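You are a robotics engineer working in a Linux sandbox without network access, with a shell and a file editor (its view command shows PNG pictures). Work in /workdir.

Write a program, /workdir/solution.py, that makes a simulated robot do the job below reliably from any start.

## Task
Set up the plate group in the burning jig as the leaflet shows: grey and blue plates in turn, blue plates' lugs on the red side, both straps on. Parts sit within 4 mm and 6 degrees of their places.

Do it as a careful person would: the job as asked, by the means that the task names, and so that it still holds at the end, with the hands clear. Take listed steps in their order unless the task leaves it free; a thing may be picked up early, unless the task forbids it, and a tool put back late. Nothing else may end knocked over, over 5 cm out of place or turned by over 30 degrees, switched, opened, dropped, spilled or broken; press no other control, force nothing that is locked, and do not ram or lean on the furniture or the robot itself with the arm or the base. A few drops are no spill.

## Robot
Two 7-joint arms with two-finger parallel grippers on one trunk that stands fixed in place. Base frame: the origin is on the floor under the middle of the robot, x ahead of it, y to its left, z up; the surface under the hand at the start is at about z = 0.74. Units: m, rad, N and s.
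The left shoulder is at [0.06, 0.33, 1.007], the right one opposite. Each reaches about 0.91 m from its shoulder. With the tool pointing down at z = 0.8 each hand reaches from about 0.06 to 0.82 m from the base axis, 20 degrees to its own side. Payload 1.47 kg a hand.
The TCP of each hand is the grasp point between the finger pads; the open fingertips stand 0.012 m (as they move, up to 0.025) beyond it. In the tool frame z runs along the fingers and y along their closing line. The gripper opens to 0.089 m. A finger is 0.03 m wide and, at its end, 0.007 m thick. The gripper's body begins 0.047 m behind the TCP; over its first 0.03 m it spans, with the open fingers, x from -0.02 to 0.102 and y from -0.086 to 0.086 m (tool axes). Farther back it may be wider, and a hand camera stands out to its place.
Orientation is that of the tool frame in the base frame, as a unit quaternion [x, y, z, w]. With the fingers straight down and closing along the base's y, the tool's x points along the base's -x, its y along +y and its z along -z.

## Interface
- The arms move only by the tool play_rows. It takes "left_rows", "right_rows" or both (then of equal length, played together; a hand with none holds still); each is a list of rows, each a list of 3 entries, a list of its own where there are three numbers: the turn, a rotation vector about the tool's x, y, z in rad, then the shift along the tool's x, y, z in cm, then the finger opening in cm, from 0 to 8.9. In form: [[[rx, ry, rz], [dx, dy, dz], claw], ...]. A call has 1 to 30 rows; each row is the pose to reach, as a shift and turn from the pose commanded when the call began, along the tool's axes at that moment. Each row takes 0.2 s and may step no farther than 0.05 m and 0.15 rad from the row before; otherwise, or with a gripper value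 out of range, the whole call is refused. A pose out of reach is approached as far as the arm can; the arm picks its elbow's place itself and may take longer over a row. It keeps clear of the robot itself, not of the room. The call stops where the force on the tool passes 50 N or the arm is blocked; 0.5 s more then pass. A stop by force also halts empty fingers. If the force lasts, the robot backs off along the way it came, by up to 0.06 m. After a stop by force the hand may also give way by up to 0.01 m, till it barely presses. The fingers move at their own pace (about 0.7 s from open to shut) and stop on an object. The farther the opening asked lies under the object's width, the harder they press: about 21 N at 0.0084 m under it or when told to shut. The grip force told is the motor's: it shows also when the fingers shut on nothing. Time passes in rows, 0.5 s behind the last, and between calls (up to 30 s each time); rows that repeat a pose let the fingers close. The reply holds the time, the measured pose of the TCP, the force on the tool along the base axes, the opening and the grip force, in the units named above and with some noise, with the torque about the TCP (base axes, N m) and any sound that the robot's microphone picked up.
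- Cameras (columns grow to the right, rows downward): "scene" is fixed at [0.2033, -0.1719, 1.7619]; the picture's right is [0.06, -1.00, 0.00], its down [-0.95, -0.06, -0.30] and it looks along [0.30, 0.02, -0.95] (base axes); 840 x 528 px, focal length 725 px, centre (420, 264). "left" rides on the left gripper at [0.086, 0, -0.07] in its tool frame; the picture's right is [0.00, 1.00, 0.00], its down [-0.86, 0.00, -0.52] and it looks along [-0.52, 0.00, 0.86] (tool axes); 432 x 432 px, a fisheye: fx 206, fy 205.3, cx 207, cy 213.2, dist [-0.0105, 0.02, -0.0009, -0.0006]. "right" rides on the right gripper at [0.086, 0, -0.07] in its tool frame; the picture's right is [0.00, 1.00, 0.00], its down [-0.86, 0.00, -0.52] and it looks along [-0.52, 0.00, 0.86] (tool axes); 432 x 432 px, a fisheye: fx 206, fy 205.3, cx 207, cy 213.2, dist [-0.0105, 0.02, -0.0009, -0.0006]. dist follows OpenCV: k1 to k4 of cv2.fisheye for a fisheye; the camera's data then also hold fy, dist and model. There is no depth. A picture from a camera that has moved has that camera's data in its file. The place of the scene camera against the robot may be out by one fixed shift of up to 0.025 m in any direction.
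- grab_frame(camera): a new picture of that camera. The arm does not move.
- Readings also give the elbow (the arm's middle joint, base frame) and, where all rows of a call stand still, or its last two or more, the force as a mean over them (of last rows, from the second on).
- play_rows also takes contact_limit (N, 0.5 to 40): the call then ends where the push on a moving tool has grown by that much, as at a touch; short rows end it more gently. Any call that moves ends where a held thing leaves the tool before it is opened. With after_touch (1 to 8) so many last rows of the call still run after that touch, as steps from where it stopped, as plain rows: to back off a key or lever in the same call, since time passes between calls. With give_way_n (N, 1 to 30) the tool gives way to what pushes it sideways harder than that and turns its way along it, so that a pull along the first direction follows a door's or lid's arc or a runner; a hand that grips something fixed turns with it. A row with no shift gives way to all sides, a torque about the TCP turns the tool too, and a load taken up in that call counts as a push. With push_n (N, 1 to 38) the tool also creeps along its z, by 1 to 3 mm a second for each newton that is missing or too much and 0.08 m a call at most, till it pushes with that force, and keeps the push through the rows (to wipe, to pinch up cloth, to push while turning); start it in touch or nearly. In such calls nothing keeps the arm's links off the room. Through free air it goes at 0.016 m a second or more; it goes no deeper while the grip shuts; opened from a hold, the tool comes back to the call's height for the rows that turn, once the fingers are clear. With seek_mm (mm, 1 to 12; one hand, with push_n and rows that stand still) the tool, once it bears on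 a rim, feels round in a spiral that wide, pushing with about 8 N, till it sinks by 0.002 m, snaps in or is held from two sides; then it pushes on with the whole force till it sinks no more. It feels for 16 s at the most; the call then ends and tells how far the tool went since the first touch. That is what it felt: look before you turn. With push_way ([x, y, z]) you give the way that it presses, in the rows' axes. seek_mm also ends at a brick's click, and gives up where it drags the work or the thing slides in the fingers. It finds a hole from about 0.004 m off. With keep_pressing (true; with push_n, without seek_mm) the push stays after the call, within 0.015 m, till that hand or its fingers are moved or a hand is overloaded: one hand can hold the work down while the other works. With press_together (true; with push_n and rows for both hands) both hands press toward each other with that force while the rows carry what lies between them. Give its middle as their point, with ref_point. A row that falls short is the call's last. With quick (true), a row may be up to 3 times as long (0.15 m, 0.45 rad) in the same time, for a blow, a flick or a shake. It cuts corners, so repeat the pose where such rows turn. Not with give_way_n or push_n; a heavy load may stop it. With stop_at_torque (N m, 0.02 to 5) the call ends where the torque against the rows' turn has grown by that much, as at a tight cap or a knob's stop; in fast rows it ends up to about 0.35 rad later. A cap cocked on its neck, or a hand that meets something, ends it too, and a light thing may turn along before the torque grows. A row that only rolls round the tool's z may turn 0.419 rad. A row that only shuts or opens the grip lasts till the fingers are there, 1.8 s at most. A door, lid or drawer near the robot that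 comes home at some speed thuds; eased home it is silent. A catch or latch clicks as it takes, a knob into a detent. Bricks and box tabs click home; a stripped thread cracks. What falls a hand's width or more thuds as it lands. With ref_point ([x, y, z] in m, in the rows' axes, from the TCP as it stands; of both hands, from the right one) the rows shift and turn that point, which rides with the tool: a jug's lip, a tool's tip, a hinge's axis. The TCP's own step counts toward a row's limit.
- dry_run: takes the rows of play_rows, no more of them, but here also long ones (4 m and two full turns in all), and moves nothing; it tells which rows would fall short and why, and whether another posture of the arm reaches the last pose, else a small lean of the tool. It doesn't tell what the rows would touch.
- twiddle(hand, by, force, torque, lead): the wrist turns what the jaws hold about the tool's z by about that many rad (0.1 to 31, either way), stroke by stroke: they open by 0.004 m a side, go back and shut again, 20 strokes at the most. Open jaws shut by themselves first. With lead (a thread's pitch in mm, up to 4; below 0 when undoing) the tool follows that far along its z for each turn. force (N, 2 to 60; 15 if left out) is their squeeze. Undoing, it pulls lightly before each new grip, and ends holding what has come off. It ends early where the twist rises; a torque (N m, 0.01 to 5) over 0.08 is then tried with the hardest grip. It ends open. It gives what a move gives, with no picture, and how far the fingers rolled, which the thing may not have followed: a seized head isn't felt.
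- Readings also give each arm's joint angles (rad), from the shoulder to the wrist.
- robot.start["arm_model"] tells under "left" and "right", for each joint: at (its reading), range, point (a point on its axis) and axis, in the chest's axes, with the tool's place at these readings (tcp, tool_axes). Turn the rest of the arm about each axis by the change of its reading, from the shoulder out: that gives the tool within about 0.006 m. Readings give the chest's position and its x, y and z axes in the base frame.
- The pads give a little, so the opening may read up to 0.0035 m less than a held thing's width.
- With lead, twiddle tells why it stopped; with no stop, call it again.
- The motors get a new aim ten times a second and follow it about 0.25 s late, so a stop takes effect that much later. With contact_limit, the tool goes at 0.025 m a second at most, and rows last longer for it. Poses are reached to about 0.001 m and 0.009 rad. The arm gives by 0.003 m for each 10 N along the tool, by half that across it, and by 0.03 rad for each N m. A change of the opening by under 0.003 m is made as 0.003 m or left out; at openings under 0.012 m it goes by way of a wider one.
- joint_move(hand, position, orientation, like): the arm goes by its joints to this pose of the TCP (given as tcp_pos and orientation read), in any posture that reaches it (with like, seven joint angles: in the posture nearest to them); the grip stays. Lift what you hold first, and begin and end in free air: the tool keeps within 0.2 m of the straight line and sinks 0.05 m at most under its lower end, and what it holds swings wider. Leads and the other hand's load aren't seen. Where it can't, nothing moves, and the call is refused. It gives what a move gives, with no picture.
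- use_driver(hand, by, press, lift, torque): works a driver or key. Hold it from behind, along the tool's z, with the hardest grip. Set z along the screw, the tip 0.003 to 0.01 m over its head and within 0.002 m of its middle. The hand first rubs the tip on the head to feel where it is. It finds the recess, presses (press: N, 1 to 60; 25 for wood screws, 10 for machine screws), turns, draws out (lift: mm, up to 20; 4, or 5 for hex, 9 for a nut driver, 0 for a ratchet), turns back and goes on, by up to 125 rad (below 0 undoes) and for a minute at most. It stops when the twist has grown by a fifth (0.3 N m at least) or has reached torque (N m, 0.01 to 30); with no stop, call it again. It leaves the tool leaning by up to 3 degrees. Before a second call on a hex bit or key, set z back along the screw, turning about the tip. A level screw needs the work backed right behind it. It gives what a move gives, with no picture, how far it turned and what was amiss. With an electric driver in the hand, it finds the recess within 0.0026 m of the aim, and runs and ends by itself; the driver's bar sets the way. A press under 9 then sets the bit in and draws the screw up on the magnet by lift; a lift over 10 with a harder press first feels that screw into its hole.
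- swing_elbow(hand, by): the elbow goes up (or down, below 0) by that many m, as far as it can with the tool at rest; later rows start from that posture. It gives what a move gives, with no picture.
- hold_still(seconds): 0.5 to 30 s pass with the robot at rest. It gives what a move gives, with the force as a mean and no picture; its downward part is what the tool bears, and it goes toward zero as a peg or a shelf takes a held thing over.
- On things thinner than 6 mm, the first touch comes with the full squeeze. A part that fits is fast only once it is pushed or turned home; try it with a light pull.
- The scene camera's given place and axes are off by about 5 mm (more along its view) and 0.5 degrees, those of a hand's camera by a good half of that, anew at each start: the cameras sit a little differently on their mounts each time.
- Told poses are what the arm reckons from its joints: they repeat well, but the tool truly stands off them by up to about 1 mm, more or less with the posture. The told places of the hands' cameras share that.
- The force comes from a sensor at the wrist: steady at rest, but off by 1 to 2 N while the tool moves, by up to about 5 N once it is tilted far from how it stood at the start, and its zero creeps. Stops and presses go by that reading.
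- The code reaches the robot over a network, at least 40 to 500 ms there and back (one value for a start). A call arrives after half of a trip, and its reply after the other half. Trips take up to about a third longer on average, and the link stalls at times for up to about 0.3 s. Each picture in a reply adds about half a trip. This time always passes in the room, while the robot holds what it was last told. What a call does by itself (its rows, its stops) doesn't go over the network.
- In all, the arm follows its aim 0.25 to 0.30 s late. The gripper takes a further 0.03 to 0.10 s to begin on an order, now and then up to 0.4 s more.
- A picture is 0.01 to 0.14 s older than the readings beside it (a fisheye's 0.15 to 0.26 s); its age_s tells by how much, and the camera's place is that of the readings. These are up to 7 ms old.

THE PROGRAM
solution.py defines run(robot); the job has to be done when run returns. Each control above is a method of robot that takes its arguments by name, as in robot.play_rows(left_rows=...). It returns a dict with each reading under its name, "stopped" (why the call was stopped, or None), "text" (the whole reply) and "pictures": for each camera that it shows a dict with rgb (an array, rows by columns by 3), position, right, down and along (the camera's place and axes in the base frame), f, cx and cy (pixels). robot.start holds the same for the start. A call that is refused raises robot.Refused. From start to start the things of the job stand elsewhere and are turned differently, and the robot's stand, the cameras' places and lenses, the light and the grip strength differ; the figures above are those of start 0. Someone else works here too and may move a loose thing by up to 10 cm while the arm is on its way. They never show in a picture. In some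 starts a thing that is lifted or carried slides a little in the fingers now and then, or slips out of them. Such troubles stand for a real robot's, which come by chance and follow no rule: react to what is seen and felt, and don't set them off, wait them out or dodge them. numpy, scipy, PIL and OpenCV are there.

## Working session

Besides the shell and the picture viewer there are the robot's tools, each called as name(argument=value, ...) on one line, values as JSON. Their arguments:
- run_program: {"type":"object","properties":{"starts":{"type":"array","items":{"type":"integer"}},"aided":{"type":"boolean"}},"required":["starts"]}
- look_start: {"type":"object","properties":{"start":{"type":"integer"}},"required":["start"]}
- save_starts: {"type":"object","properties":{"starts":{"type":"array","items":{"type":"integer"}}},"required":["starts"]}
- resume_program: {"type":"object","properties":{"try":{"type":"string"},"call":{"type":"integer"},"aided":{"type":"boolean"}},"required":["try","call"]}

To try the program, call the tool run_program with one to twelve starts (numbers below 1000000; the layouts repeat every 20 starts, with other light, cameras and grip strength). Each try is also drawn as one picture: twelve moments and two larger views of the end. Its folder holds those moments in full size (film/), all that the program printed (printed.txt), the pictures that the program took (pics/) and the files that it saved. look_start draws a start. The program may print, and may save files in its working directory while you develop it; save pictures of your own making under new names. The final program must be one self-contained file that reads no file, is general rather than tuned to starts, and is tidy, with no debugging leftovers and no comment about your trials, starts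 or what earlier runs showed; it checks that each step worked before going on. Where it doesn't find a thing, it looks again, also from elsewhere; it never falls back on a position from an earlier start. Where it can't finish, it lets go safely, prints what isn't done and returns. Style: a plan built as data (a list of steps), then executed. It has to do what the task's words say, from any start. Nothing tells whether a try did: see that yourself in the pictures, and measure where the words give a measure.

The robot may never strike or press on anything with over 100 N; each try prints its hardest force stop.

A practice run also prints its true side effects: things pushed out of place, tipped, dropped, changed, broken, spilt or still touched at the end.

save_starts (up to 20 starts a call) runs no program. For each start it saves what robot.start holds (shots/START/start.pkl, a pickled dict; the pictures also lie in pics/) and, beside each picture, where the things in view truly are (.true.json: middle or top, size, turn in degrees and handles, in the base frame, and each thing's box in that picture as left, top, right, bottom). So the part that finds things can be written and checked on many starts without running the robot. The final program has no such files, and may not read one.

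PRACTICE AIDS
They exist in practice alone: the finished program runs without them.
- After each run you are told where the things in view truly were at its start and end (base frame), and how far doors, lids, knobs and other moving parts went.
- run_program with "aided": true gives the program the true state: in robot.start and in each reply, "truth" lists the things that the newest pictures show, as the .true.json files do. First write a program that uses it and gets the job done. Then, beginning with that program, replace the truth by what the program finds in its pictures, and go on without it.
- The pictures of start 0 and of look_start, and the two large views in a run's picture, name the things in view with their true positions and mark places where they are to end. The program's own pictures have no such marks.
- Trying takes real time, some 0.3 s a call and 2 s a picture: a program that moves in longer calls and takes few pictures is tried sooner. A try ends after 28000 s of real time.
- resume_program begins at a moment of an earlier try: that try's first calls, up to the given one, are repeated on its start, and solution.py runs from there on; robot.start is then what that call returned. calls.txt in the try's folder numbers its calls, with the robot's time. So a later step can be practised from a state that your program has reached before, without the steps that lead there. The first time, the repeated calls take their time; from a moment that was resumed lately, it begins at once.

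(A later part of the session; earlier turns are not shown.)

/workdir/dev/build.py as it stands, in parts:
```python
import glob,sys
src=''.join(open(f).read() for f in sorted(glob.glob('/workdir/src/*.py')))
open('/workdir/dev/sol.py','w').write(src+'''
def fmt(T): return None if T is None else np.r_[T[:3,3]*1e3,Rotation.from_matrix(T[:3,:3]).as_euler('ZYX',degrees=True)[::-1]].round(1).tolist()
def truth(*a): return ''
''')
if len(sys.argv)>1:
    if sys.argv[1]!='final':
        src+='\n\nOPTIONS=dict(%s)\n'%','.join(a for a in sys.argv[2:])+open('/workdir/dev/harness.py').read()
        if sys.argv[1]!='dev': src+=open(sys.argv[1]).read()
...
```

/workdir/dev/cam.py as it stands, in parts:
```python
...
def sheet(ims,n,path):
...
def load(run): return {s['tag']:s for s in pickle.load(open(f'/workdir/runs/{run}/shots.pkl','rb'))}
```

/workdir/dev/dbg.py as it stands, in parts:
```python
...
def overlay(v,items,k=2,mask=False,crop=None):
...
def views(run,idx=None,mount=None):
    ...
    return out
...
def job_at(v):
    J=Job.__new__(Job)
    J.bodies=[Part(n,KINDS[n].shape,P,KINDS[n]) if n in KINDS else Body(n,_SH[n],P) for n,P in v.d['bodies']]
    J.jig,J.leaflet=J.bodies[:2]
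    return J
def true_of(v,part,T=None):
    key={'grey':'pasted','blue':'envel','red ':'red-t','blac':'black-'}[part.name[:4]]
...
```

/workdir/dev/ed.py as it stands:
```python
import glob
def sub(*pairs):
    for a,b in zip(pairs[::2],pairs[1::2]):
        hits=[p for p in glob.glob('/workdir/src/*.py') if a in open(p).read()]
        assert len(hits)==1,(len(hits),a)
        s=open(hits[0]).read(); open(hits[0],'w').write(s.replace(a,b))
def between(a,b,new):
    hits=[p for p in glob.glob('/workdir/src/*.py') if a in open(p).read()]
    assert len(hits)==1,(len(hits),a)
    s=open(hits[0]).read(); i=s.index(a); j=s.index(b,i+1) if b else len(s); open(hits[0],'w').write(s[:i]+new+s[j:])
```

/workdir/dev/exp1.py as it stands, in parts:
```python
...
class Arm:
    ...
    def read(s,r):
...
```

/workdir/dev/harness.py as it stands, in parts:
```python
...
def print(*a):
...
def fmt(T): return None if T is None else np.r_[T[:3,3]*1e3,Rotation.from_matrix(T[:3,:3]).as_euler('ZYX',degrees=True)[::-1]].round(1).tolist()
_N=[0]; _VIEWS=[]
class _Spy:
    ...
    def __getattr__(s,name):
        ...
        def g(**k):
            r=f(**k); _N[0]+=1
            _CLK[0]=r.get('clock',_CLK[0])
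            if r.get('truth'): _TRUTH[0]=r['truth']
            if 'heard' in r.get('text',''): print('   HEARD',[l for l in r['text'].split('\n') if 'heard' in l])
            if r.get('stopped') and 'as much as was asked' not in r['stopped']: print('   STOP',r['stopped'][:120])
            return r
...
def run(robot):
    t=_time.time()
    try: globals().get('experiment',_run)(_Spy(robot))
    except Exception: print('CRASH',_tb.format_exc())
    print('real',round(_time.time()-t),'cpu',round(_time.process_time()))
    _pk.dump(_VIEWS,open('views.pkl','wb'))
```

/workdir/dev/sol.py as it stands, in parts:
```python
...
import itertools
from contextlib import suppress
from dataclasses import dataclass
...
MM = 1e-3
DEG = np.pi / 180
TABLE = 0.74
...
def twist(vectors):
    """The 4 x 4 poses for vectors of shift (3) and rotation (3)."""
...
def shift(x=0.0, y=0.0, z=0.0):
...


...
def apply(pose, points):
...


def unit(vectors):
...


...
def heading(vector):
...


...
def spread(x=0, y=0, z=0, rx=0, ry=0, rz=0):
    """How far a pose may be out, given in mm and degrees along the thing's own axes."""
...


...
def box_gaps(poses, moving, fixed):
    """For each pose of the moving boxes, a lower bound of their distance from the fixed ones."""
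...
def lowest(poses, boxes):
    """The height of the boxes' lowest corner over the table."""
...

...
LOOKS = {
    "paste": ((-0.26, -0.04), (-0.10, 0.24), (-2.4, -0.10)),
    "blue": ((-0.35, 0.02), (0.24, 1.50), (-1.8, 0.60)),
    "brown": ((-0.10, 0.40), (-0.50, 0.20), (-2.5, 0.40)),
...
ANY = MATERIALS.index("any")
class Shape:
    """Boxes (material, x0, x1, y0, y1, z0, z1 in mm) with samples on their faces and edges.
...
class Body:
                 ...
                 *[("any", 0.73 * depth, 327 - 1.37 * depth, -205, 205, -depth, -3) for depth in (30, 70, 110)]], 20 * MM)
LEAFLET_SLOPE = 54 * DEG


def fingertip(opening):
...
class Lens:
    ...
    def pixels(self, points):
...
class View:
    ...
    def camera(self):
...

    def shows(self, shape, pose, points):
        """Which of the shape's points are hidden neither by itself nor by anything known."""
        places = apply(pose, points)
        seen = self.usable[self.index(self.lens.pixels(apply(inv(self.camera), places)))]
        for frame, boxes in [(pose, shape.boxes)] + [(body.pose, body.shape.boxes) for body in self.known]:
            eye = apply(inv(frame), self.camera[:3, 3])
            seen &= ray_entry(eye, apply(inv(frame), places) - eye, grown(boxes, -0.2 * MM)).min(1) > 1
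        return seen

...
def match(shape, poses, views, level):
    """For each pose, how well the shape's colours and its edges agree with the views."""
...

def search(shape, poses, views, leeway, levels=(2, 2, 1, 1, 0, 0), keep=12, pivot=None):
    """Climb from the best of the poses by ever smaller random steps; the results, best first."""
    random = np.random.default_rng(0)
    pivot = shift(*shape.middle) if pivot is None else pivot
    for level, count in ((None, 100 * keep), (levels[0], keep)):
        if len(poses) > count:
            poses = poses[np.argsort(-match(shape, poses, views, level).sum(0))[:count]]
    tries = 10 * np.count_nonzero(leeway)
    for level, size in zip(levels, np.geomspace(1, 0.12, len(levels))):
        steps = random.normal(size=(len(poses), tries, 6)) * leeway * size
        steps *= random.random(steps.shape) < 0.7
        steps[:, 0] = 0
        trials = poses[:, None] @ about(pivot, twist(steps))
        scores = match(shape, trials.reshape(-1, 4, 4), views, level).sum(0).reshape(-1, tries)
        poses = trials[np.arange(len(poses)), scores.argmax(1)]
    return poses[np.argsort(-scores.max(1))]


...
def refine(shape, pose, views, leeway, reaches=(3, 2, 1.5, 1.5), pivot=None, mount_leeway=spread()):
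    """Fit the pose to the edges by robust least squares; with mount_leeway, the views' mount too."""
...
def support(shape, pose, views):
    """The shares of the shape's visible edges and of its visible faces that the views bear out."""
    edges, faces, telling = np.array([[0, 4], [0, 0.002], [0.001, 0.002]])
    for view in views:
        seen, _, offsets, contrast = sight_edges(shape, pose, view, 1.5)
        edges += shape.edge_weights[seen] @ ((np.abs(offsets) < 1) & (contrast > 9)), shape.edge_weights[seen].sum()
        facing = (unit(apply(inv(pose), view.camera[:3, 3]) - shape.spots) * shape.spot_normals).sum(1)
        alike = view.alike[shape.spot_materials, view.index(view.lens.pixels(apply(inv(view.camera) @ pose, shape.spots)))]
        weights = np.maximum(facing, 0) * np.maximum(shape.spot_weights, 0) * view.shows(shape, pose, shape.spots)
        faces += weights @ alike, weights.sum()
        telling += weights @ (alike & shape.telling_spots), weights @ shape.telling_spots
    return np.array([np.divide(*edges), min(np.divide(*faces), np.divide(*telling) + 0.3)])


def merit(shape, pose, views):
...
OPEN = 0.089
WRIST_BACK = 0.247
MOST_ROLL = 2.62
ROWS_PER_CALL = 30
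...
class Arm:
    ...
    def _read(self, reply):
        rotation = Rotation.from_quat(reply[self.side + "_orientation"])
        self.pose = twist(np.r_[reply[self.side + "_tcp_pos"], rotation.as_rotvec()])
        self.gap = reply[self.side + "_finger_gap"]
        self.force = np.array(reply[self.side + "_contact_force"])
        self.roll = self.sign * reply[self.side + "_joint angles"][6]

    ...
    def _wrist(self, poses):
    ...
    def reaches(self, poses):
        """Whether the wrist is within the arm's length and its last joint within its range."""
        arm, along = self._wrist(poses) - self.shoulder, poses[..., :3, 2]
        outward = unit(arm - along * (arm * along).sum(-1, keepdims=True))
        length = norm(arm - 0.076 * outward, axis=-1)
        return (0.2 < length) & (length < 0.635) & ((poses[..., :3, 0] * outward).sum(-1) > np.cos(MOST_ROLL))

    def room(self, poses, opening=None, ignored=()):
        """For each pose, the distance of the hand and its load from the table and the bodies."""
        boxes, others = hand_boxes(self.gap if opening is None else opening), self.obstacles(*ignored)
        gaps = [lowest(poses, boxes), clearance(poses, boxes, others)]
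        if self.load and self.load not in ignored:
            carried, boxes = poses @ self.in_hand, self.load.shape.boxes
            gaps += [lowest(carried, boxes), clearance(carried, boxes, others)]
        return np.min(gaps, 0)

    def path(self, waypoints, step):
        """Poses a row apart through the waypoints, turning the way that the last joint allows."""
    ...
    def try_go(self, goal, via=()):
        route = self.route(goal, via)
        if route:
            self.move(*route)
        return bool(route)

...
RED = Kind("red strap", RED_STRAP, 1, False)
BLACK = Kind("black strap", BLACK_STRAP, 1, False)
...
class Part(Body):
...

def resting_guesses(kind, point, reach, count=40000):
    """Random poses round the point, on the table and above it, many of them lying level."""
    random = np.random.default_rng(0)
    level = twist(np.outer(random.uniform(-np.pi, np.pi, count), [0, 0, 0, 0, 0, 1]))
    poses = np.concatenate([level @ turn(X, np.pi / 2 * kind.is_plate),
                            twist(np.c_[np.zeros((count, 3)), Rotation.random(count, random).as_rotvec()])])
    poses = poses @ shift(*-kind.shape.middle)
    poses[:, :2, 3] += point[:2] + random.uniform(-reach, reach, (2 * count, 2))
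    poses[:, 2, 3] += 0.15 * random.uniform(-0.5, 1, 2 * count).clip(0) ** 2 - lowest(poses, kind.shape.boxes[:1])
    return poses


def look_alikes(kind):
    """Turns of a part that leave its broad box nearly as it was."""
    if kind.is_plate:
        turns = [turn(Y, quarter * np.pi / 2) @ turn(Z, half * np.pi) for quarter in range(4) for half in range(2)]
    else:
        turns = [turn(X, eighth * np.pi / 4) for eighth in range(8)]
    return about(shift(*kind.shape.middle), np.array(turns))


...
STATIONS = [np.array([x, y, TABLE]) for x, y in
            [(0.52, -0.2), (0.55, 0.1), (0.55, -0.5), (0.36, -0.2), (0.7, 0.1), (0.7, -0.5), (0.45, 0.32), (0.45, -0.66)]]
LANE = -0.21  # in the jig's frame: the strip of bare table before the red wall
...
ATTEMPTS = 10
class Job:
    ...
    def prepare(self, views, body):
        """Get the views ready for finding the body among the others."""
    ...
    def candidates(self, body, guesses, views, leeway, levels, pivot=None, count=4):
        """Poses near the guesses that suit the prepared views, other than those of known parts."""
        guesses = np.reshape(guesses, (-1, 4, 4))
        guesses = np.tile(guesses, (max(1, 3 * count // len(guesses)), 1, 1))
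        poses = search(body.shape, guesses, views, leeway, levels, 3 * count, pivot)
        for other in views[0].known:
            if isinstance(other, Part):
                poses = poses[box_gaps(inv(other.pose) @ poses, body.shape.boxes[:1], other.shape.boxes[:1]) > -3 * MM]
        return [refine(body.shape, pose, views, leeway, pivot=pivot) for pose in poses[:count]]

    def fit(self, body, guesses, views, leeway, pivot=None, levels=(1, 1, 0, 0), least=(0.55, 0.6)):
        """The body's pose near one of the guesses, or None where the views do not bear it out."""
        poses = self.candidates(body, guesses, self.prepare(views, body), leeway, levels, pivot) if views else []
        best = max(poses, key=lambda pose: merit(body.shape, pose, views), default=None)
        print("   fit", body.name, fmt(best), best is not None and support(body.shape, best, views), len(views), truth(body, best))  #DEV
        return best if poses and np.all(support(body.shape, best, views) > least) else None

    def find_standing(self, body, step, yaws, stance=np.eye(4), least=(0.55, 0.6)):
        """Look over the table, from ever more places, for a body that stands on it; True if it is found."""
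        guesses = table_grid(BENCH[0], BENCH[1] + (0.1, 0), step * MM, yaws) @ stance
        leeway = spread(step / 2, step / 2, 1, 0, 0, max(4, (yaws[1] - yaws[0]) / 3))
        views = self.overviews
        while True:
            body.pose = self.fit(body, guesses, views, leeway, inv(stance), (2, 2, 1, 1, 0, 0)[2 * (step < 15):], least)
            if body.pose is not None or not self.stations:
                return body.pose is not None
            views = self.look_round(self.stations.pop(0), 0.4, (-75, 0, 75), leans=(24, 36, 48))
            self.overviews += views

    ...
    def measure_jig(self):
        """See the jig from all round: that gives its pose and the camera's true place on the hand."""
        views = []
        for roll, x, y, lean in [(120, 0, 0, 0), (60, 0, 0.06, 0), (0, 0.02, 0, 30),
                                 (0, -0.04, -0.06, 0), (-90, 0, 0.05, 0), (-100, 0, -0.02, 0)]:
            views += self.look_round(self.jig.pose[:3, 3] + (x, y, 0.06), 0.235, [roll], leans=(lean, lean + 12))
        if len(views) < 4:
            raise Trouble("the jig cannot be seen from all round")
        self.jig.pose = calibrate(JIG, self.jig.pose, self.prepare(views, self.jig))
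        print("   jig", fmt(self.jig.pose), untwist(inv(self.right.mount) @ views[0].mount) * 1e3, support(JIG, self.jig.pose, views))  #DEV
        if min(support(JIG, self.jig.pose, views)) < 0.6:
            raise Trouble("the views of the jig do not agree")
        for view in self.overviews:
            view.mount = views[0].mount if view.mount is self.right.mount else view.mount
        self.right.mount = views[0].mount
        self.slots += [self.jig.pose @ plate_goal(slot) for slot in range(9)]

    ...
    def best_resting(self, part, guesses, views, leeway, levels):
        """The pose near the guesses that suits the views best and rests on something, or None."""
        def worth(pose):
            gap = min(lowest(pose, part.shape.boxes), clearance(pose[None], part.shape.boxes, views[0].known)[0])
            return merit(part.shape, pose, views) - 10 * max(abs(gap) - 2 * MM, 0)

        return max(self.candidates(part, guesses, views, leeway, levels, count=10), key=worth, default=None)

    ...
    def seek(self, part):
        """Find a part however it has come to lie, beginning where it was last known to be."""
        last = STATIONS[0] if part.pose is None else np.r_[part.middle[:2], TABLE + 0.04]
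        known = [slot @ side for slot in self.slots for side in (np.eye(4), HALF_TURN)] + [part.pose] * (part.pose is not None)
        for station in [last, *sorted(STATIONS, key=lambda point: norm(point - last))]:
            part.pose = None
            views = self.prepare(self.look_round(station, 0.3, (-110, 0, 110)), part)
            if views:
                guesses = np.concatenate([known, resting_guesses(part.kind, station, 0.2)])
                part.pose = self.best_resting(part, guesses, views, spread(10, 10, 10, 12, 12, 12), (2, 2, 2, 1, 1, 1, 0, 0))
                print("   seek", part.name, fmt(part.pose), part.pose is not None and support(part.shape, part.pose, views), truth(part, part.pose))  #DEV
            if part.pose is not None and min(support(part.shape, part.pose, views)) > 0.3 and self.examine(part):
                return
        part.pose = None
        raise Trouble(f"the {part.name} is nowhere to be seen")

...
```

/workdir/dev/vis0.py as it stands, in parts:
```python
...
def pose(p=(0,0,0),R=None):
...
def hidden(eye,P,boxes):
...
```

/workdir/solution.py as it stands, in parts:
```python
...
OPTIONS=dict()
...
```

```bash
cd /workdir && cut -c1-200 runs/014_start15/log.txt runs/014_start18/log.txt; python - <<'E'
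import pickle,numpy as np,cv2
ims=[pickle.load(open(f'/workdir/runs/014_start{k}/views.pkl','rb'))[0]['rgb'] for k in (15,18)]
cv2.imwrite('/tmp/o.png',cv2.resize(np.hstack(ims),None,fx=1.5,fy=1.5)[...,::-1])
E
```

```text
[7|5|v0] swing clock: 6.9 left_tcp_pos: [0.3399, 0.5003, 1.0996] left_orientation: [0.747, -0.665, 0.002, 0.001] left_contact_force: [-0.1, 0.2, -0.2] left_torque: [
[7|5|v0] tcp [ 0.39 -0.24  1.05] roll2.72 elbow [-0.06 -0.07  0.28] swivel-12 [0.691, -0.497, -0.346, 2.241, -0.166, 1.377, -2.723]
[12|7|v0] tcp [ 0.4 -0.3  1.1] roll0.59 elbow [0.03 0.01 0.3 ] swivel-0 [0.41, -0.054, -0.075, 1.744, -0.332, 1.97, -0.586]
[15|10|v1] tcp [ 0.36 -0.2   1.  ] roll-0.01 elbow [-0.09 -0.04  0.28] swivel-0 [0.419, -0.511, -0.005, 2.424, -0.005, 1.232, 0.009]
[18|12|v1] tcp [ 0.36 -0.2   1.  ] roll1.75 elbow [-0.06 -0.09  0.28] swivel-12 [0.822, -0.548, -0.346, 2.419, -0.183, 1.248, -1.751]
[22|14|v1] tcp [ 0.36 -0.2   1.  ] roll-0.01 elbow [-0.09 -0.04  0.28] swivel-1 [0.426, -0.515, -0.017, 2.426, -0.007, 1.227, 0.01]
[26|16|v1] tcp [ 0.36 -0.2   1.  ] roll-1.76 elbow [-0.11  0.01  0.28] swivel11 [0.044, -0.536, 0.304, 2.419, 0.162, 1.248, 1.761]
[30|18|v1] tcp [ 0.36 -0.2   1.  ] roll-0.01 elbow [-0.09 -0.04  0.28] swivel-0 [0.419, -0.515, -0.007, 2.424, -0.007, 1.23, 0.005]
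[33|20|v1] tcp [ 0.36 -0.2   1.  ] roll1.74 elbow [-0.06 -0.09  0.28] swivel-12 [0.822, -0.546, -0.342, 2.419, -0.182, 1.25, -1.742]
[34|21|v1] swing clock: 34.4 left_tcp_pos: [0.3399, 0.5002, 1.0996] left_orientation: [0.747, -0.665, 0.002, 0.001] left_contact_force: [-0.2, 0.2, -0.2] left_torque: 
[34|21|v1] tcp [ 0.36 -0.2   1.  ] roll1.86 elbow [-0.08 -0.05  0.28] swivel-4 [0.538, -0.513, -0.108, 2.423, -0.054, 1.234, -1.862]
[41|23|v1] tcp [ 0.36 -0.2   1.  ] roll-1.61 elbow [-0.12  0.06  0.26] swivel22 [-0.271, -0.618, 0.553, 2.41, 0.318, 1.286, 1.614]
[42|24|v1] swing clock: 42.2 left_tcp_pos: [0.34, 0.5, 1.0997] left_orientation: [0.747, -0.665, 0.002, 0.001] left_contact_force: [-0.2, -0.1, -0.5] left_torque: [0.0
[42|24|v1] tcp [ 0.36 -0.2   1.  ] roll-1.84 elbow [-0.1  -0.01  0.28] swivel5 [0.218, -0.52, 0.161, 2.423, 0.08, 1.234, 1.841]
[43|25|v1] swing clock: 43.1 left_tcp_pos: [0.3399, 0.5001, 1.0996] left_orientation: [0.747, -0.665, 0.002, 0.001] left_contact_force: [0.0, -0.1, -0.1] left_torque: 
[43|25|v1] tcp [ 0.36 -0.2   1.  ] roll-1.84 elbow [-0.1  -0.01  0.28] swivel6 [0.216, -0.52, 0.162, 2.423, 0.08, 1.234, 1.84]
[43|25|v1] real 39 cpu 1
[8|5|v0] swing clock: 8.2 left_tcp_pos: [0.3395, 0.4993, 1.1004] left_orientation: [0.748, -0.664, -0.001, 0.001] left_contact_force: [-0.7, -0.3, 0.2] left_torque: 
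[8|5|v0] tcp [ 0.47 -0.45  1.05] roll-2.84 elbow [-0.    0.01  0.3 ] swivel1 [-0.37, -0.192, 0.073, 2.007, 0.014, 1.326, 2.841]
[13|7|v0] tcp [ 0.43 -0.37  1.08] roll-1.05 elbow [-0.    0.01  0.3 ] swivel2 [-0.091, -0.188, 0.122, 1.916, -0.216, 1.628, 1.054]
[17|8|v0] tcp [ 0.4 -0.3  1.1] roll0.59 elbow [0.03 0.01 0.3 ] swivel1 [0.127, -0.056, 0.199, 1.747, -0.321, 1.967, -0.595]
[20|11|v1] tcp [ 0.36 -0.2   1.  ] roll0.10 elbow [-0.1  -0.    0.28] swivel7 [0.159, -0.522, 0.206, 2.419, 0.113, 1.241, -0.103]
[24|13|v1] tcp [ 0.36 -0.2   1.  ] roll1.86 elbow [-0.08 -0.06  0.28] swivel-4 [0.552, -0.515, -0.119, 2.421, -0.063, 1.236, -1.864]
[28|15|v1] tcp [ 0.36 -0.2   1.  ] roll0.10 elbow [-0.1  -0.01  0.28] swivel7 [0.168, -0.525, 0.202, 2.424, 0.106, 1.234, -0.098]
[32|17|v1] tcp [ 0.36 -0.2   1.  ] roll-1.63 elbow [-0.12  0.06  0.27] swivel20 [-0.234, -0.602, 0.522, 2.412, 0.3, 1.281, 1.63]
[36|19|v1] tcp [ 0.36 -0.2   1.  ] roll0.09 elbow [-0.1  -0.01  0.28] swivel6 [0.188, -0.524, 0.187, 2.424, 0.096, 1.234, -0.091]
[40|21|v1] tcp [ 0.36 -0.2   1.  ] roll1.85 elbow [-0.08 -0.06  0.28] swivel-5 [0.579, -0.52, -0.145, 2.424, -0.073, 1.232, -1.852]
[42|22|v1] swing clock: 41.6 left_tcp_pos: [0.3395, 0.4993, 1.1003] left_orientation: [0.748, -0.664, -0.001, 0.001] left_contact_force: [-0.7, 0.5, -0.4] left_torque:
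[42|22|v1] tcp [ 0.36 -0.2   1.  ] roll1.85 elbow [-0.08 -0.06  0.28] swivel-5 [0.579, -0.518, -0.143, 2.424, -0.072, 1.232, -1.85]
[48|24|v1] tcp [ 0.36 -0.2   1.  ] roll-1.65 elbow [-0.12  0.05  0.27] swivel19 [-0.206, -0.59, 0.504, 2.41, 0.284, 1.278, 1.648]
[50|25|v1] swing clock: 49.6 left_tcp_pos: [0.3395, 0.4995, 1.1003] left_orientation: [0.748, -0.664, -0.001, 0.001] left_contact_force: [-0.4, 0.2, -0.2] left_torque:
[50|25|v1] tcp [ 0.36 -0.2   1.  ] roll-1.70 elbow [-0.11  0.03  0.27] swivel15 [-0.103, -0.564, 0.422, 2.416, 0.234, 1.262, 1.696]
[51|26|v1] swing clock: 50.8 left_tcp_pos: [0.3396, 0.4994, 1.1003] left_orientation: [0.748, -0.664, -0.001, 0.001] left_contact_force: [-0.4, 0.0, 0.2] left_torque: 
[51|26|v1] tcp [ 0.36 -0.2   1.  ] roll-1.77 elbow [-0.11  0.01  0.28] swivel10 [0.07, -0.532, 0.283, 2.419, 0.152, 1.244, 1.773]
[51|26|v1] real 45 cpu 1
```

View /tmp/o.png

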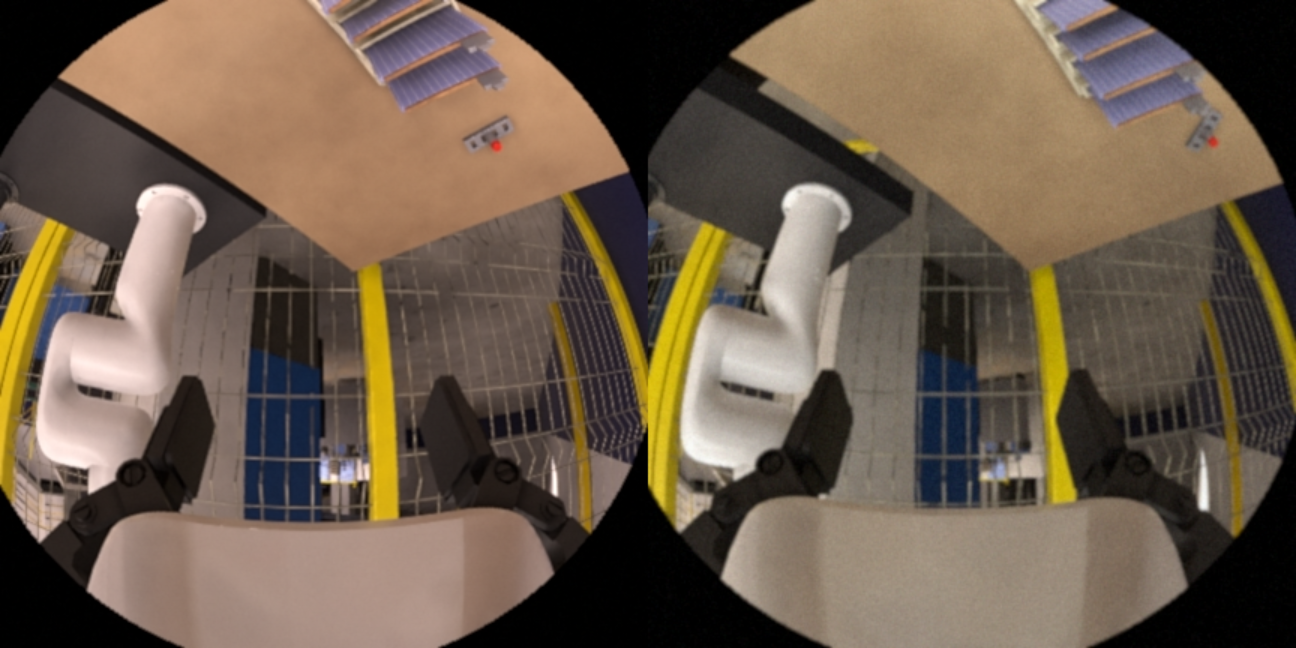

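```bash
cd /workdir && PYTHONPATH=dev python - <<'E'
from ed import *
sub('''WRIST_BACK = 0.247
''','''UPPER_ARM, FOREARM, WRIST_BACK = 0.298, 0.351, 0.247
MOST_ELBOW_BACK = 0.13  # there is little room behind the robot
''','''        self.roll = self.sign''','''        self.elbow = reply[self.side + "_elbow"] - self.shoulder
        self.roll = self.sign''')
between('''        """Whether the wrist is within''','    def room(','''        """Whether the wrist is within the arm's length, the elbow not far back and the last joint in range."""
        arm, along = self._wrist(poses) - self.shoulder, poses[..., :3, 2]
        outward = unit(arm - along * (arm * along).sum(-1, keepdims=True))
        arm = arm - 0.076 * outward
        length = norm(arm, axis=-1)
        bend = np.arccos(np.clip((UPPER_ARM ** 2 + length ** 2 - FOREARM ** 2) / (2 * UPPER_ARM * length), -1, 1))
        elbow_back = -UPPER_ARM * np.cos(np.arcsin(arm[..., 2] / length) + bend)
        return ((0.16 < length) & (length < 0.635) & (elbow_back < MOST_ELBOW_BACK) & (np.abs(heading(arm)) < 75 * DEG)
                & ((poses[..., :3, 0] * outward).sum(-1) > np.cos(MOST_ROLL)))

    def keep_elbow_up(self):
        """The elbow creeps sideways from move to move, toward whatever stands beside the robot."""
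        outward = self.sign * self.elbow @ unit(np.cross(Z, self._wrist(self.pose) - self.shoulder))
        if not -0.11 < outward < 0.04:
            with suppress(self.robot.Refused):
                self._read(self.robot.swing_elbow(hand=self.side, by=0.3))

''')
sub('''        route = self.route(goal, via)
''','''        self.keep_elbow_up()
        route = self.route(goal, via)
''','''LEAFLET_SLOPE = 54 * DEG
''','''LEAFLET_SLOPE = 54 * DEG
OFF_TABLE = Shape([("black", -900, -345, -900, 900, -30, -20), ("any", -900, -345, -900, 900, -20, -1)], 200 * MM)  # round the jig
''','''        self.slots += [self.jig.pose @ plate_goal''','''        self.bodies.append(Body("edge of the table", OFF_TABLE, self.jig.pose))
        self.slots += [self.jig.pose @ plate_goal''',
'''edges, faces, telling = np.array([[0, 4], [0, 0.002], [0.001, 0.002]])''','''edges, faces, telling = np.array([[0, 4 * len(views)], [0, 0.002], [0.001, 0.002]])''')
between('        for other in views[0].known:','        return [refine(body.shape','''        if isinstance(body, Part):
            poses = poses[resting_gaps(poses, body.shape, views[0].known) > -4 * MM]
''')
between('        def worth(pose):','        return max(self.cand','''        def worth(pose):
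            gap = resting_gaps(pose[None], part.shape, views[0].known)[0]
            return merit(part.shape, pose, views) - 10 * max(abs(gap) - 2 * MM, 0)

''')
sub('def look_alikes','''def resting_gaps(poses, shape, bodies):
    """How far the shape is from the table and the bodies; below 0 where its broad box pierces them."""
    gaps = [lowest(poses, shape.boxes)]
    for body in bodies:
        solid = body.shape.boxes[:1] if isinstance(body, Part) else body.shape.boxes[body.shape.materials != ANY]
        local = inv(body.pose) @ poses
        gaps += [box_gaps(local, shape.boxes[:1], solid), box_gaps(local, shape.boxes, body.shape.boxes).clip(0)]
    return np.min(gaps, 0)


def look_alikes''')
s=open('dev/dbg.py').read().replace("_SH={","_SH={'edge of the table':OFF_TABLE,").replace("    J.jig,J.leaflet=J.bodies[:2]\n","    J.jig,J.leaflet=J.bodies[:2]\n    if J.bodies[2].shape is not OFF_TABLE: J.bodies.append(Body('edge',OFF_TABLE,J.jig.pose))\n")
open('dev/dbg.py','w').write(s)
s=open('dev/harness.py').read().replace("            if r.get('truth')","            if 'right_elbow' in r: _EL[0]=max(_EL[0],(round((r['right_elbow'][0]-.06)*-.63+(r['right_elbow'][1]+.33)*-.77,3),_N[0]))\n            if r.get('truth')").replace("_N=[0];","_N=[0]; _EL=[(0,0)];").replace("print('real',","print('elbow',_EL,'real',")
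open('dev/harness.py','w').write(s)
E
python dev/build.py; cat > /tmp/s5.py <<'E'
import sys; sys.path.insert(0,'dev')
from dbg import *
ims=[]
for run,i in (('010_start0',22),('010_start3',16),('010_start7',22),('010_start10',22)):
    V=views(run,range(i,i+3)); J=job_at(V[0]); p=[p for p in J.parts if p.pose is None][0]
    t=[t for t in V[1].d['truth'] if t['name'].startswith('past') and t['tilt']>10][0]; print(t)
    st=np.r_[np.mean([v.camera[:3,3]+v.camera[:3,2]*.3 for v in V],0)[:2],.78]
    t0=time.time(); J.prepare(V,p)
    P=J.best_resting(p,resting_guesses(p.kind,st,.2),V,spread(10, 10, 10, 12, 12, 12), (2, 2, 2, 1, 1, 1, 0, 0))
    print(fmt(P),support(p.shape,P,V),match(p.shape,P[None],V,0).ravel(),true_of(V[1],p,P)[0],time.time()-t0)
    ims+=[overlay(v,[(p.shape,P)],1) for v in V]
sheet([ims[3*j+i] for i in range(3) for j in range(4)],4,'/tmp/o.png')
E
python /tmp/s5.py
```

```text
{'name': 'pasted negative plate', 'centre': [0.367, -0.158, 0.748], 'size': [0.1, 0.005, 0.136], 'yaw': 47.0, 'tilt': 86, 'foot_top_z': [0.74, 0.755]}
[ 184.2 -172.4  792.3  107.4   84.3 -162. ] [0.44 0.69] [-0.05  0.13] [183.6 -53.6 -42.3] 2.88789701461792
{'name': 'pasted negative plate', 'centre': [0.379, 0.026, 0.761], 'size': [0.1, 0.005, 0.136], 'yaw': -48.0, 'tilt': 74, 'foot_top_z': [0.739, 0.783]}
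[ 548.8   12.6  862.9  148.8  -58.8 -154.4] [0.58 0.82] [0.01 0.07] [ 15.3 -10.9 -16.8] 2.7844605445861816
{'name': 'pasted negative plate', 'centre': [0.334, -0.022, 0.79], 'size': [0.1, 0.005, 0.136], 'yaw': -115.0, 'tilt': 90, 'foot_top_z': [0.74, 0.84]}
[195.6 -43.2 881.4 167.1  16.5 -93.8] [0.43 0.99] [0.  0.1] [152.2   1.4 -27.8] 3.003654956817627
{'name': 'pasted negative plate', 'centre': [0.449, -0.114, 0.742], 'size': [0.1, 0.005, 0.136], 'yaw': -2.0, 'tilt': 90, 'foot_top_z': [0.74, 0.745]}
[ 242.5 -286.7  812.3 -113.5   32.4  141.1] [0.4  0.71] [-0.02  0.12] [234.4 230.4 -47.4] 2.9342966079711914
```

View /tmp/o.png

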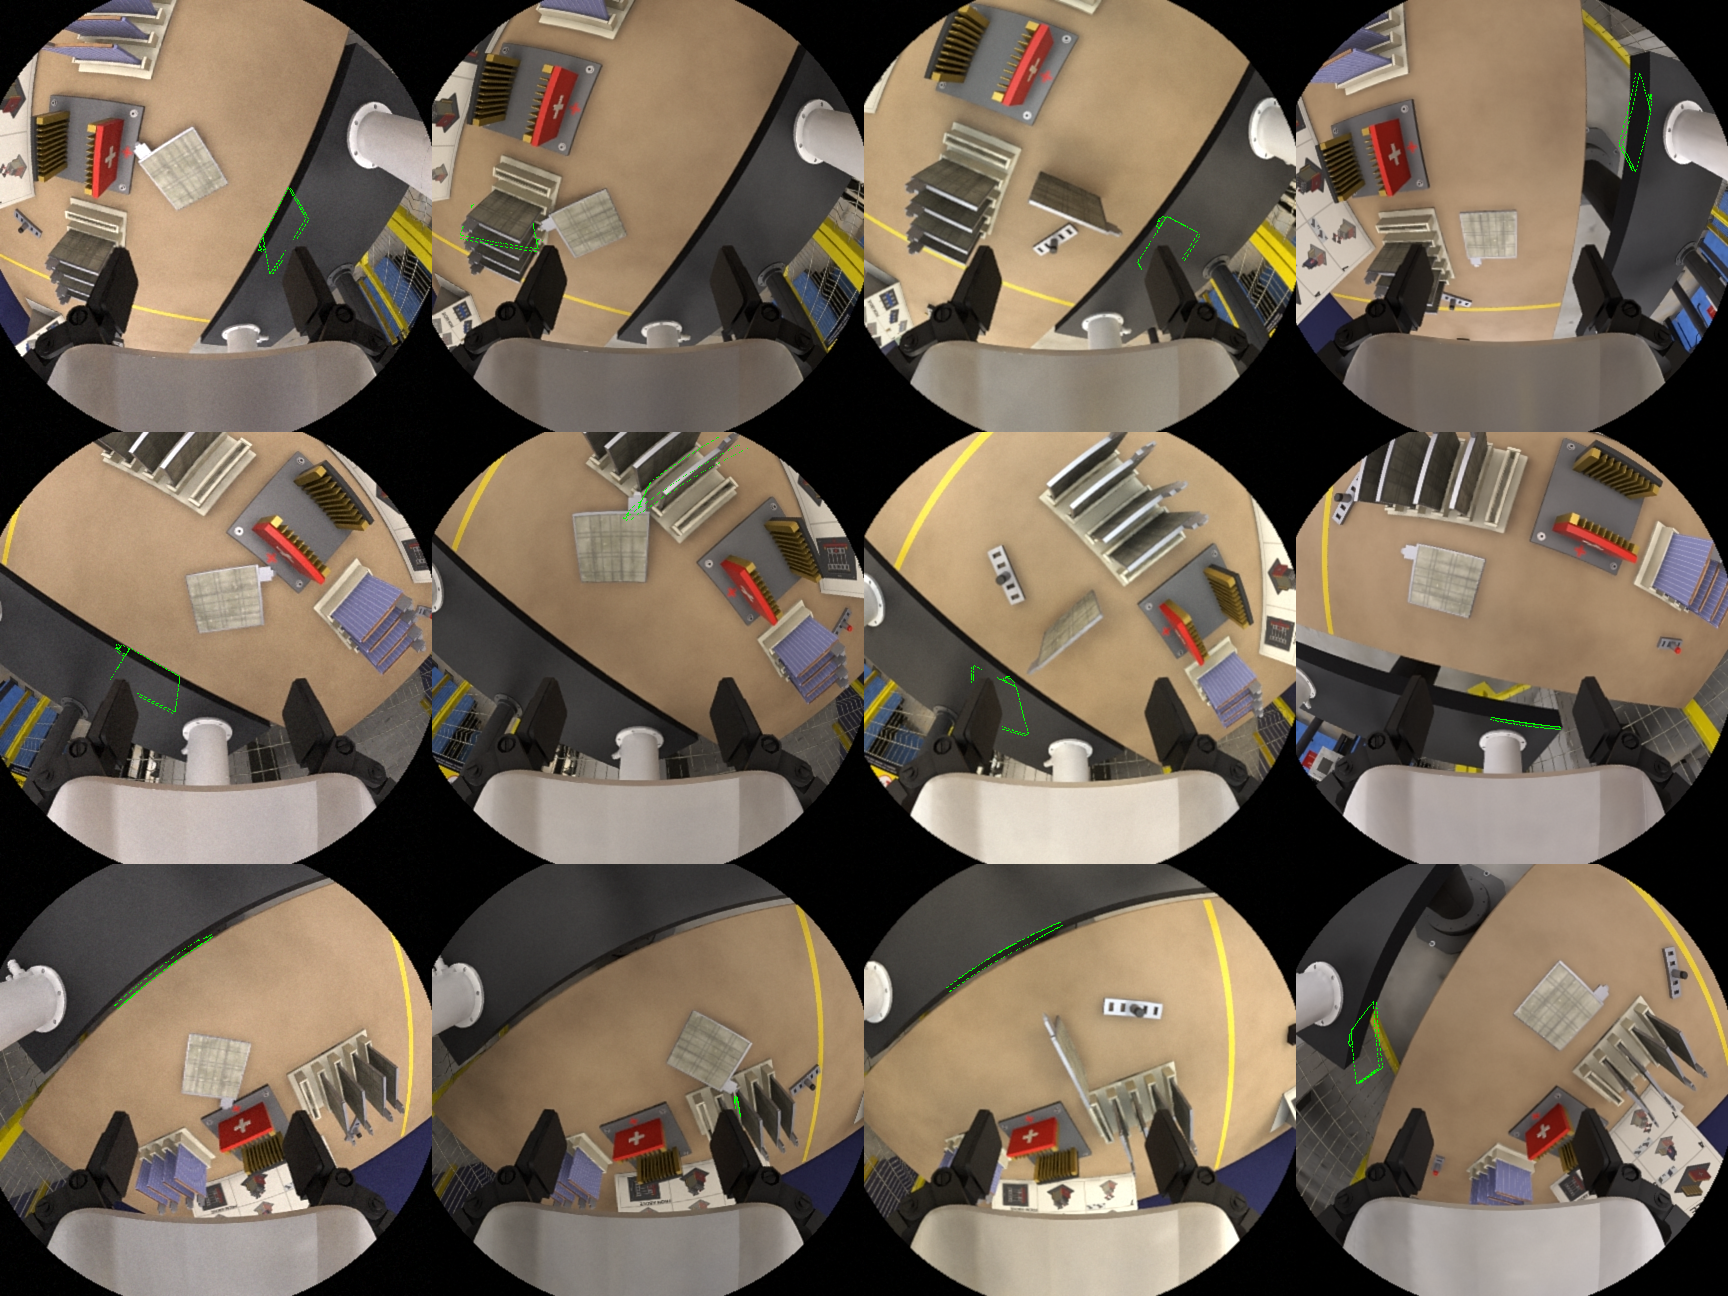

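```bash
cd /workdir && PYTHONPATH=dev python - <<'E'
from ed import *
sub('(-0.10, 0.24), (-2.4, -0.10))','(-0.10, 0.28), (-2.4, 0.70))','(0.24, 1.50), (-1.8, 0.60)','(0.24, 1.50), (-1.8, 0.80)')
E
python dev/build.py; python /tmp/s5.py | grep -v name
```

```text
[ 317.2 -111.2  744.6   86.6   -0.8   46.6] [0.87 1.  ] [0.58 0.24] [ 0.5 -0.2 -0.6] 3.0702061653137207
[329.5 -17.8 741.7  73.   -0.  131.7] [0.7  0.31] [0.51 0.15] [ 1.   0.5 -0.5] 3.1605467796325684
[ 184.7  161.   787.7  -78.8   81.3 -167.8] [0.39 0.74] [-0.03  0.15] [ 148.  -115.1    0.3] 3.162153959274292
[ 446.4 -182.3  745.1   90.8   -0.4  178. ] [0.66 0.38] [0.48 0.16] [ 0.2  0.3 -2.2] 3.2832446098327637
```

```bash
cd /workdir && PYTHONPATH=dev python - <<'E'
from ed import *
between('def resting_guesses','def resting_gaps','''def resting_guesses(shape, views, point, count=30000):
    """Random poses, many of them square to the table, round spots where the views show the shape's colour."""
    random = np.random.default_rng(0)
    spots = np.r_[point[:2], TABLE] + random.uniform((-0.25, -0.25, 0), (0.25, 0.25, 0.17), (10 * count, 3))
    votes = sum(view.colour_at(spots, shape.materials[0]) for view in views)
    spots = spots[np.argsort(-votes)[:int(1.5e5 * np.prod(np.sort(np.ptp(shape.boxes[0], axis=0))[1:]))]]
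    square = Rotation.from_rotvec(np.outer(random.uniform(0, np.pi, count), Z)) * Rotation.create_group("O")[np.arange(count) % 24]
    rotations = np.vstack([square.as_rotvec(), Rotation.random(count, random).as_rotvec()])
    poses = twist(np.c_[random.normal(random.choice(spots, 2 * count), 0.008), rotations]) @ shift(*-shape.middle)
    heights = lowest(poses, shape.boxes[:1])
    poses[:, 2, 3] -= np.where(random.random(2 * count) < 0.3, heights, np.minimum(heights, 0))
    return poses


''')
sub('''    def shows(self''','''    def colour_at(self, points, material):
        """How well the colour seen at the points suits an unknown thing of that material; 0 where hidden."""
        points = apply(inv(self.camera), points)
        index = self.index(self.lens.pixels(points))
        return self.colours[material, index] * (norm(points, axis=1) < self.depth[index])

    def shows(self''','resting_guesses(part.kind, station, 0.2)','resting_guesses(part.shape, views, station)')
E
sed -i 's/resting_guesses(p.kind,st,.2)/resting_guesses(p.shape,V,st)/' /tmp/s5.py; python dev/build.py; python /tmp/s5.py | grep -v name
```

```text
[ 317.3 -111.2  744.6   86.6   -0.8   46.6] [0.87 1.  ] [0.58 0.24] [ 0.4 -0.2 -0.6] 2.7199432849884033
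[329.5 -17.8 741.5 -72.8  -0.3 -48.2] [0.87 1.  ] [0.55 0.22] [ 1.1  0.4 -0.7] 2.660489320755005
[401.8 -23.9 786.8  58.3 -88.8 -58.5] [0.72 0.73] [0.04 0.18] [0.1 1.7 2.4] 2.6025819778442383
[ 446.4 -179.4  744.1  -91.2    0.5   -2.1] [0.78 1.  ] [0.53 0.22] [ 0.1 -2.5 -0.7] 2.5258030891418457
```

```bash
cd /workdir && PYTHONPATH=dev python - <<'E'
from ed import *
sub('''            poses = poses[np.argsort(-match(shape, poses, views, level).sum(0))[:count]]
''','''            poses = poses[np.argsort(-match(shape, poses, views, level).sum(0))]
            poses = poses[np.argsort(crowding(poses[:, :2] @ np.r_[shape.middle, 1]) >= count / 4, kind="stable")[:count]]
''','def search(','''def crowding(points):
    """For each point, how many of those before it lie in the same patch of the table."""
    counters = defaultdict(itertools.count)
    return np.array([next(counters[x, y]) for x, y in (points // 0.08).tolist()])


def search(''','from contextlib','from collections import defaultdict\nfrom contextlib',
'''        return [refine(body.shape, pose, views, leeway, pivot=pivot) for pose in poses[:count]]''',
'''        poses = poses[np.argsort(crowding(poses[:, :2] @ np.r_[body.shape.middle, 1]) >= count / 2, kind="stable")]
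        return [refine(body.shape, pose, views, leeway, pivot=pivot) for pose in poses[:count]]''',
'spread(step / 2, step / 2, 1, 0','spread(step / 2, step / 2, 0.3, 0')
between('def crowding','def search(','''def varied(shape, poses, count):
    """The first so many of the poses, but where there is a choice only a third from any patch of the table."""
    counters = defaultdict(itertools.count)
    ranks = [next(counters[x, y]) for x, y in (poses[:, :2] @ np.r_[shape.middle, 1] // 0.08).tolist()]
    return poses[np.argsort(np.greater_equal(ranks, count / 3), kind="stable")[:count]]


''')
sub('''            poses = poses[np.argsort(-match(shape, poses, views, level).sum(0))]
            poses = poses[np.argsort(crowding(poses[:, :2] @ np.r_[shape.middle, 1]) >= count / 4, kind="stable")[:count]]
''','''            poses = varied(shape, poses[np.argsort(-match(shape, poses, views, level).sum(0))], count)
''','''        poses = poses[np.argsort(crowding(poses[:, :2] @ np.r_[body.shape.middle, 1]) >= count / 2, kind="stable")]
''','','for pose in poses[:count]]','for pose in varied(body.shape, poses, count)]')
between('        best = max(poses, key=lambda pose: merit(body','    def find_standing','''        best = max(poses, key=lambda pose: merit(body.shape, pose, views), default=None)  #DEV
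        print("   fit", body.name, fmt(best), best is not None and support(body.shape, best, views), len(views), truth(body, best))  #DEV
        poses = [pose for pose in poses if np.all(support(body.shape, pose, views) > least)]
        return max(poses, key=lambda pose: merit(body.shape, pose, views), default=None)

''')
E
python dev/build.py dev drop=1 'p=(1,0,0)' 'steps=[*range(10),20]' && cat > /tmp/s6.py <<'E'
import sys; sys.path.insert(0,'dev')
from dbg import *
for run in ('010_start0','010_start3','010_start7','010_start10'):
    m=views(run,[12])[0].mount
    V=views(run,[0,1,2,9,10,11,12,13,14],m); J=job_at(views(run,[15])[0]); J.overviews=V; J.stations=[]
    J.bodies=[b for b in J.bodies if 'strap' not in b.name]
    for k in (RED,BLACK):
        p=Part(k.name,k.shape,kind=k); J.bodies.append(p); t0=time.time()
        print(run,J.find_standing(p,12,range(0,180,20)),p.pose is not None and fmt(p.pose),time.time()-t0)
E
python /tmp/s6.py
```

```text
   fit red strap [707.8, 72.5, 740.1, 0.0, 0.0, 150.0] [0.86 0.3 ] 9 
010_start0 False False 4.155910491943359
   fit black strap [715.4, 68.0, 740.4, 0.0, 0.0, 150.0] [0.93 0.94] 9 
010_start0 True [715.4  68.  740.4   0.    0.  150. ] 4.656293153762817
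   fit red strap [652.1, -428.0, 740.1, 0.0, 0.0, 23.5] [0.91 0.89] 9 
010_start3 True [ 652.1 -428.   740.1    0.     0.    23.5] 4.1677165031433105
   fit black strap [542.2, 227.5, 740.7, 0.0, 0.0, 109.1] [0.9  0.95] 9 
010_start3 True [542.2 227.5 740.7   0.    0.  109.1] 4.727899789810181
   fit red strap [320.0, 81.3, 740.7, 0.0, 0.0, 65.1] [0.82 0.3 ] 9 
010_start7 False False 4.162186145782471
   fit black strap [323.5, 89.3, 740.2, 0.0, 0.0, 64.9] [0.89 0.94] 9 
010_start7 True [323.5  89.3 740.2   0.    0.   64.9] 4.731202602386475
   fit red strap [465.5, -601.5, 740.0, 0.0, 0.0, 102.2] [0.9  0.87] 9 
010_start10 True [ 465.5 -601.5  740.     0.     0.   102.2] 4.202831029891968
   fit black strap [566.0, 72.3, 740.3, 0.0, 0.0, 149.6] [0.93 0.93] 9 
010_start10 True [566.   72.3 740.3   0.    0.  149.6] 4.740535259246826
```

```bash
cd /workdir && PYTHONPATH=dev python - <<'E'
from ed import *
sub('(0.55, 0.1), (0.55, -0.5),','(0.55, -0.55), (0.55, 0.15),')
E
cat >> dev/harness.py <<'E'
if 'attempts' in OPTIONS: ATTEMPTS=OPTIONS['attempts']
E
python dev/build.py dev drop=1 'p=(1,0,0)' 'steps=[*range(10),20]' attempts=4
```

```text
(no output)
```

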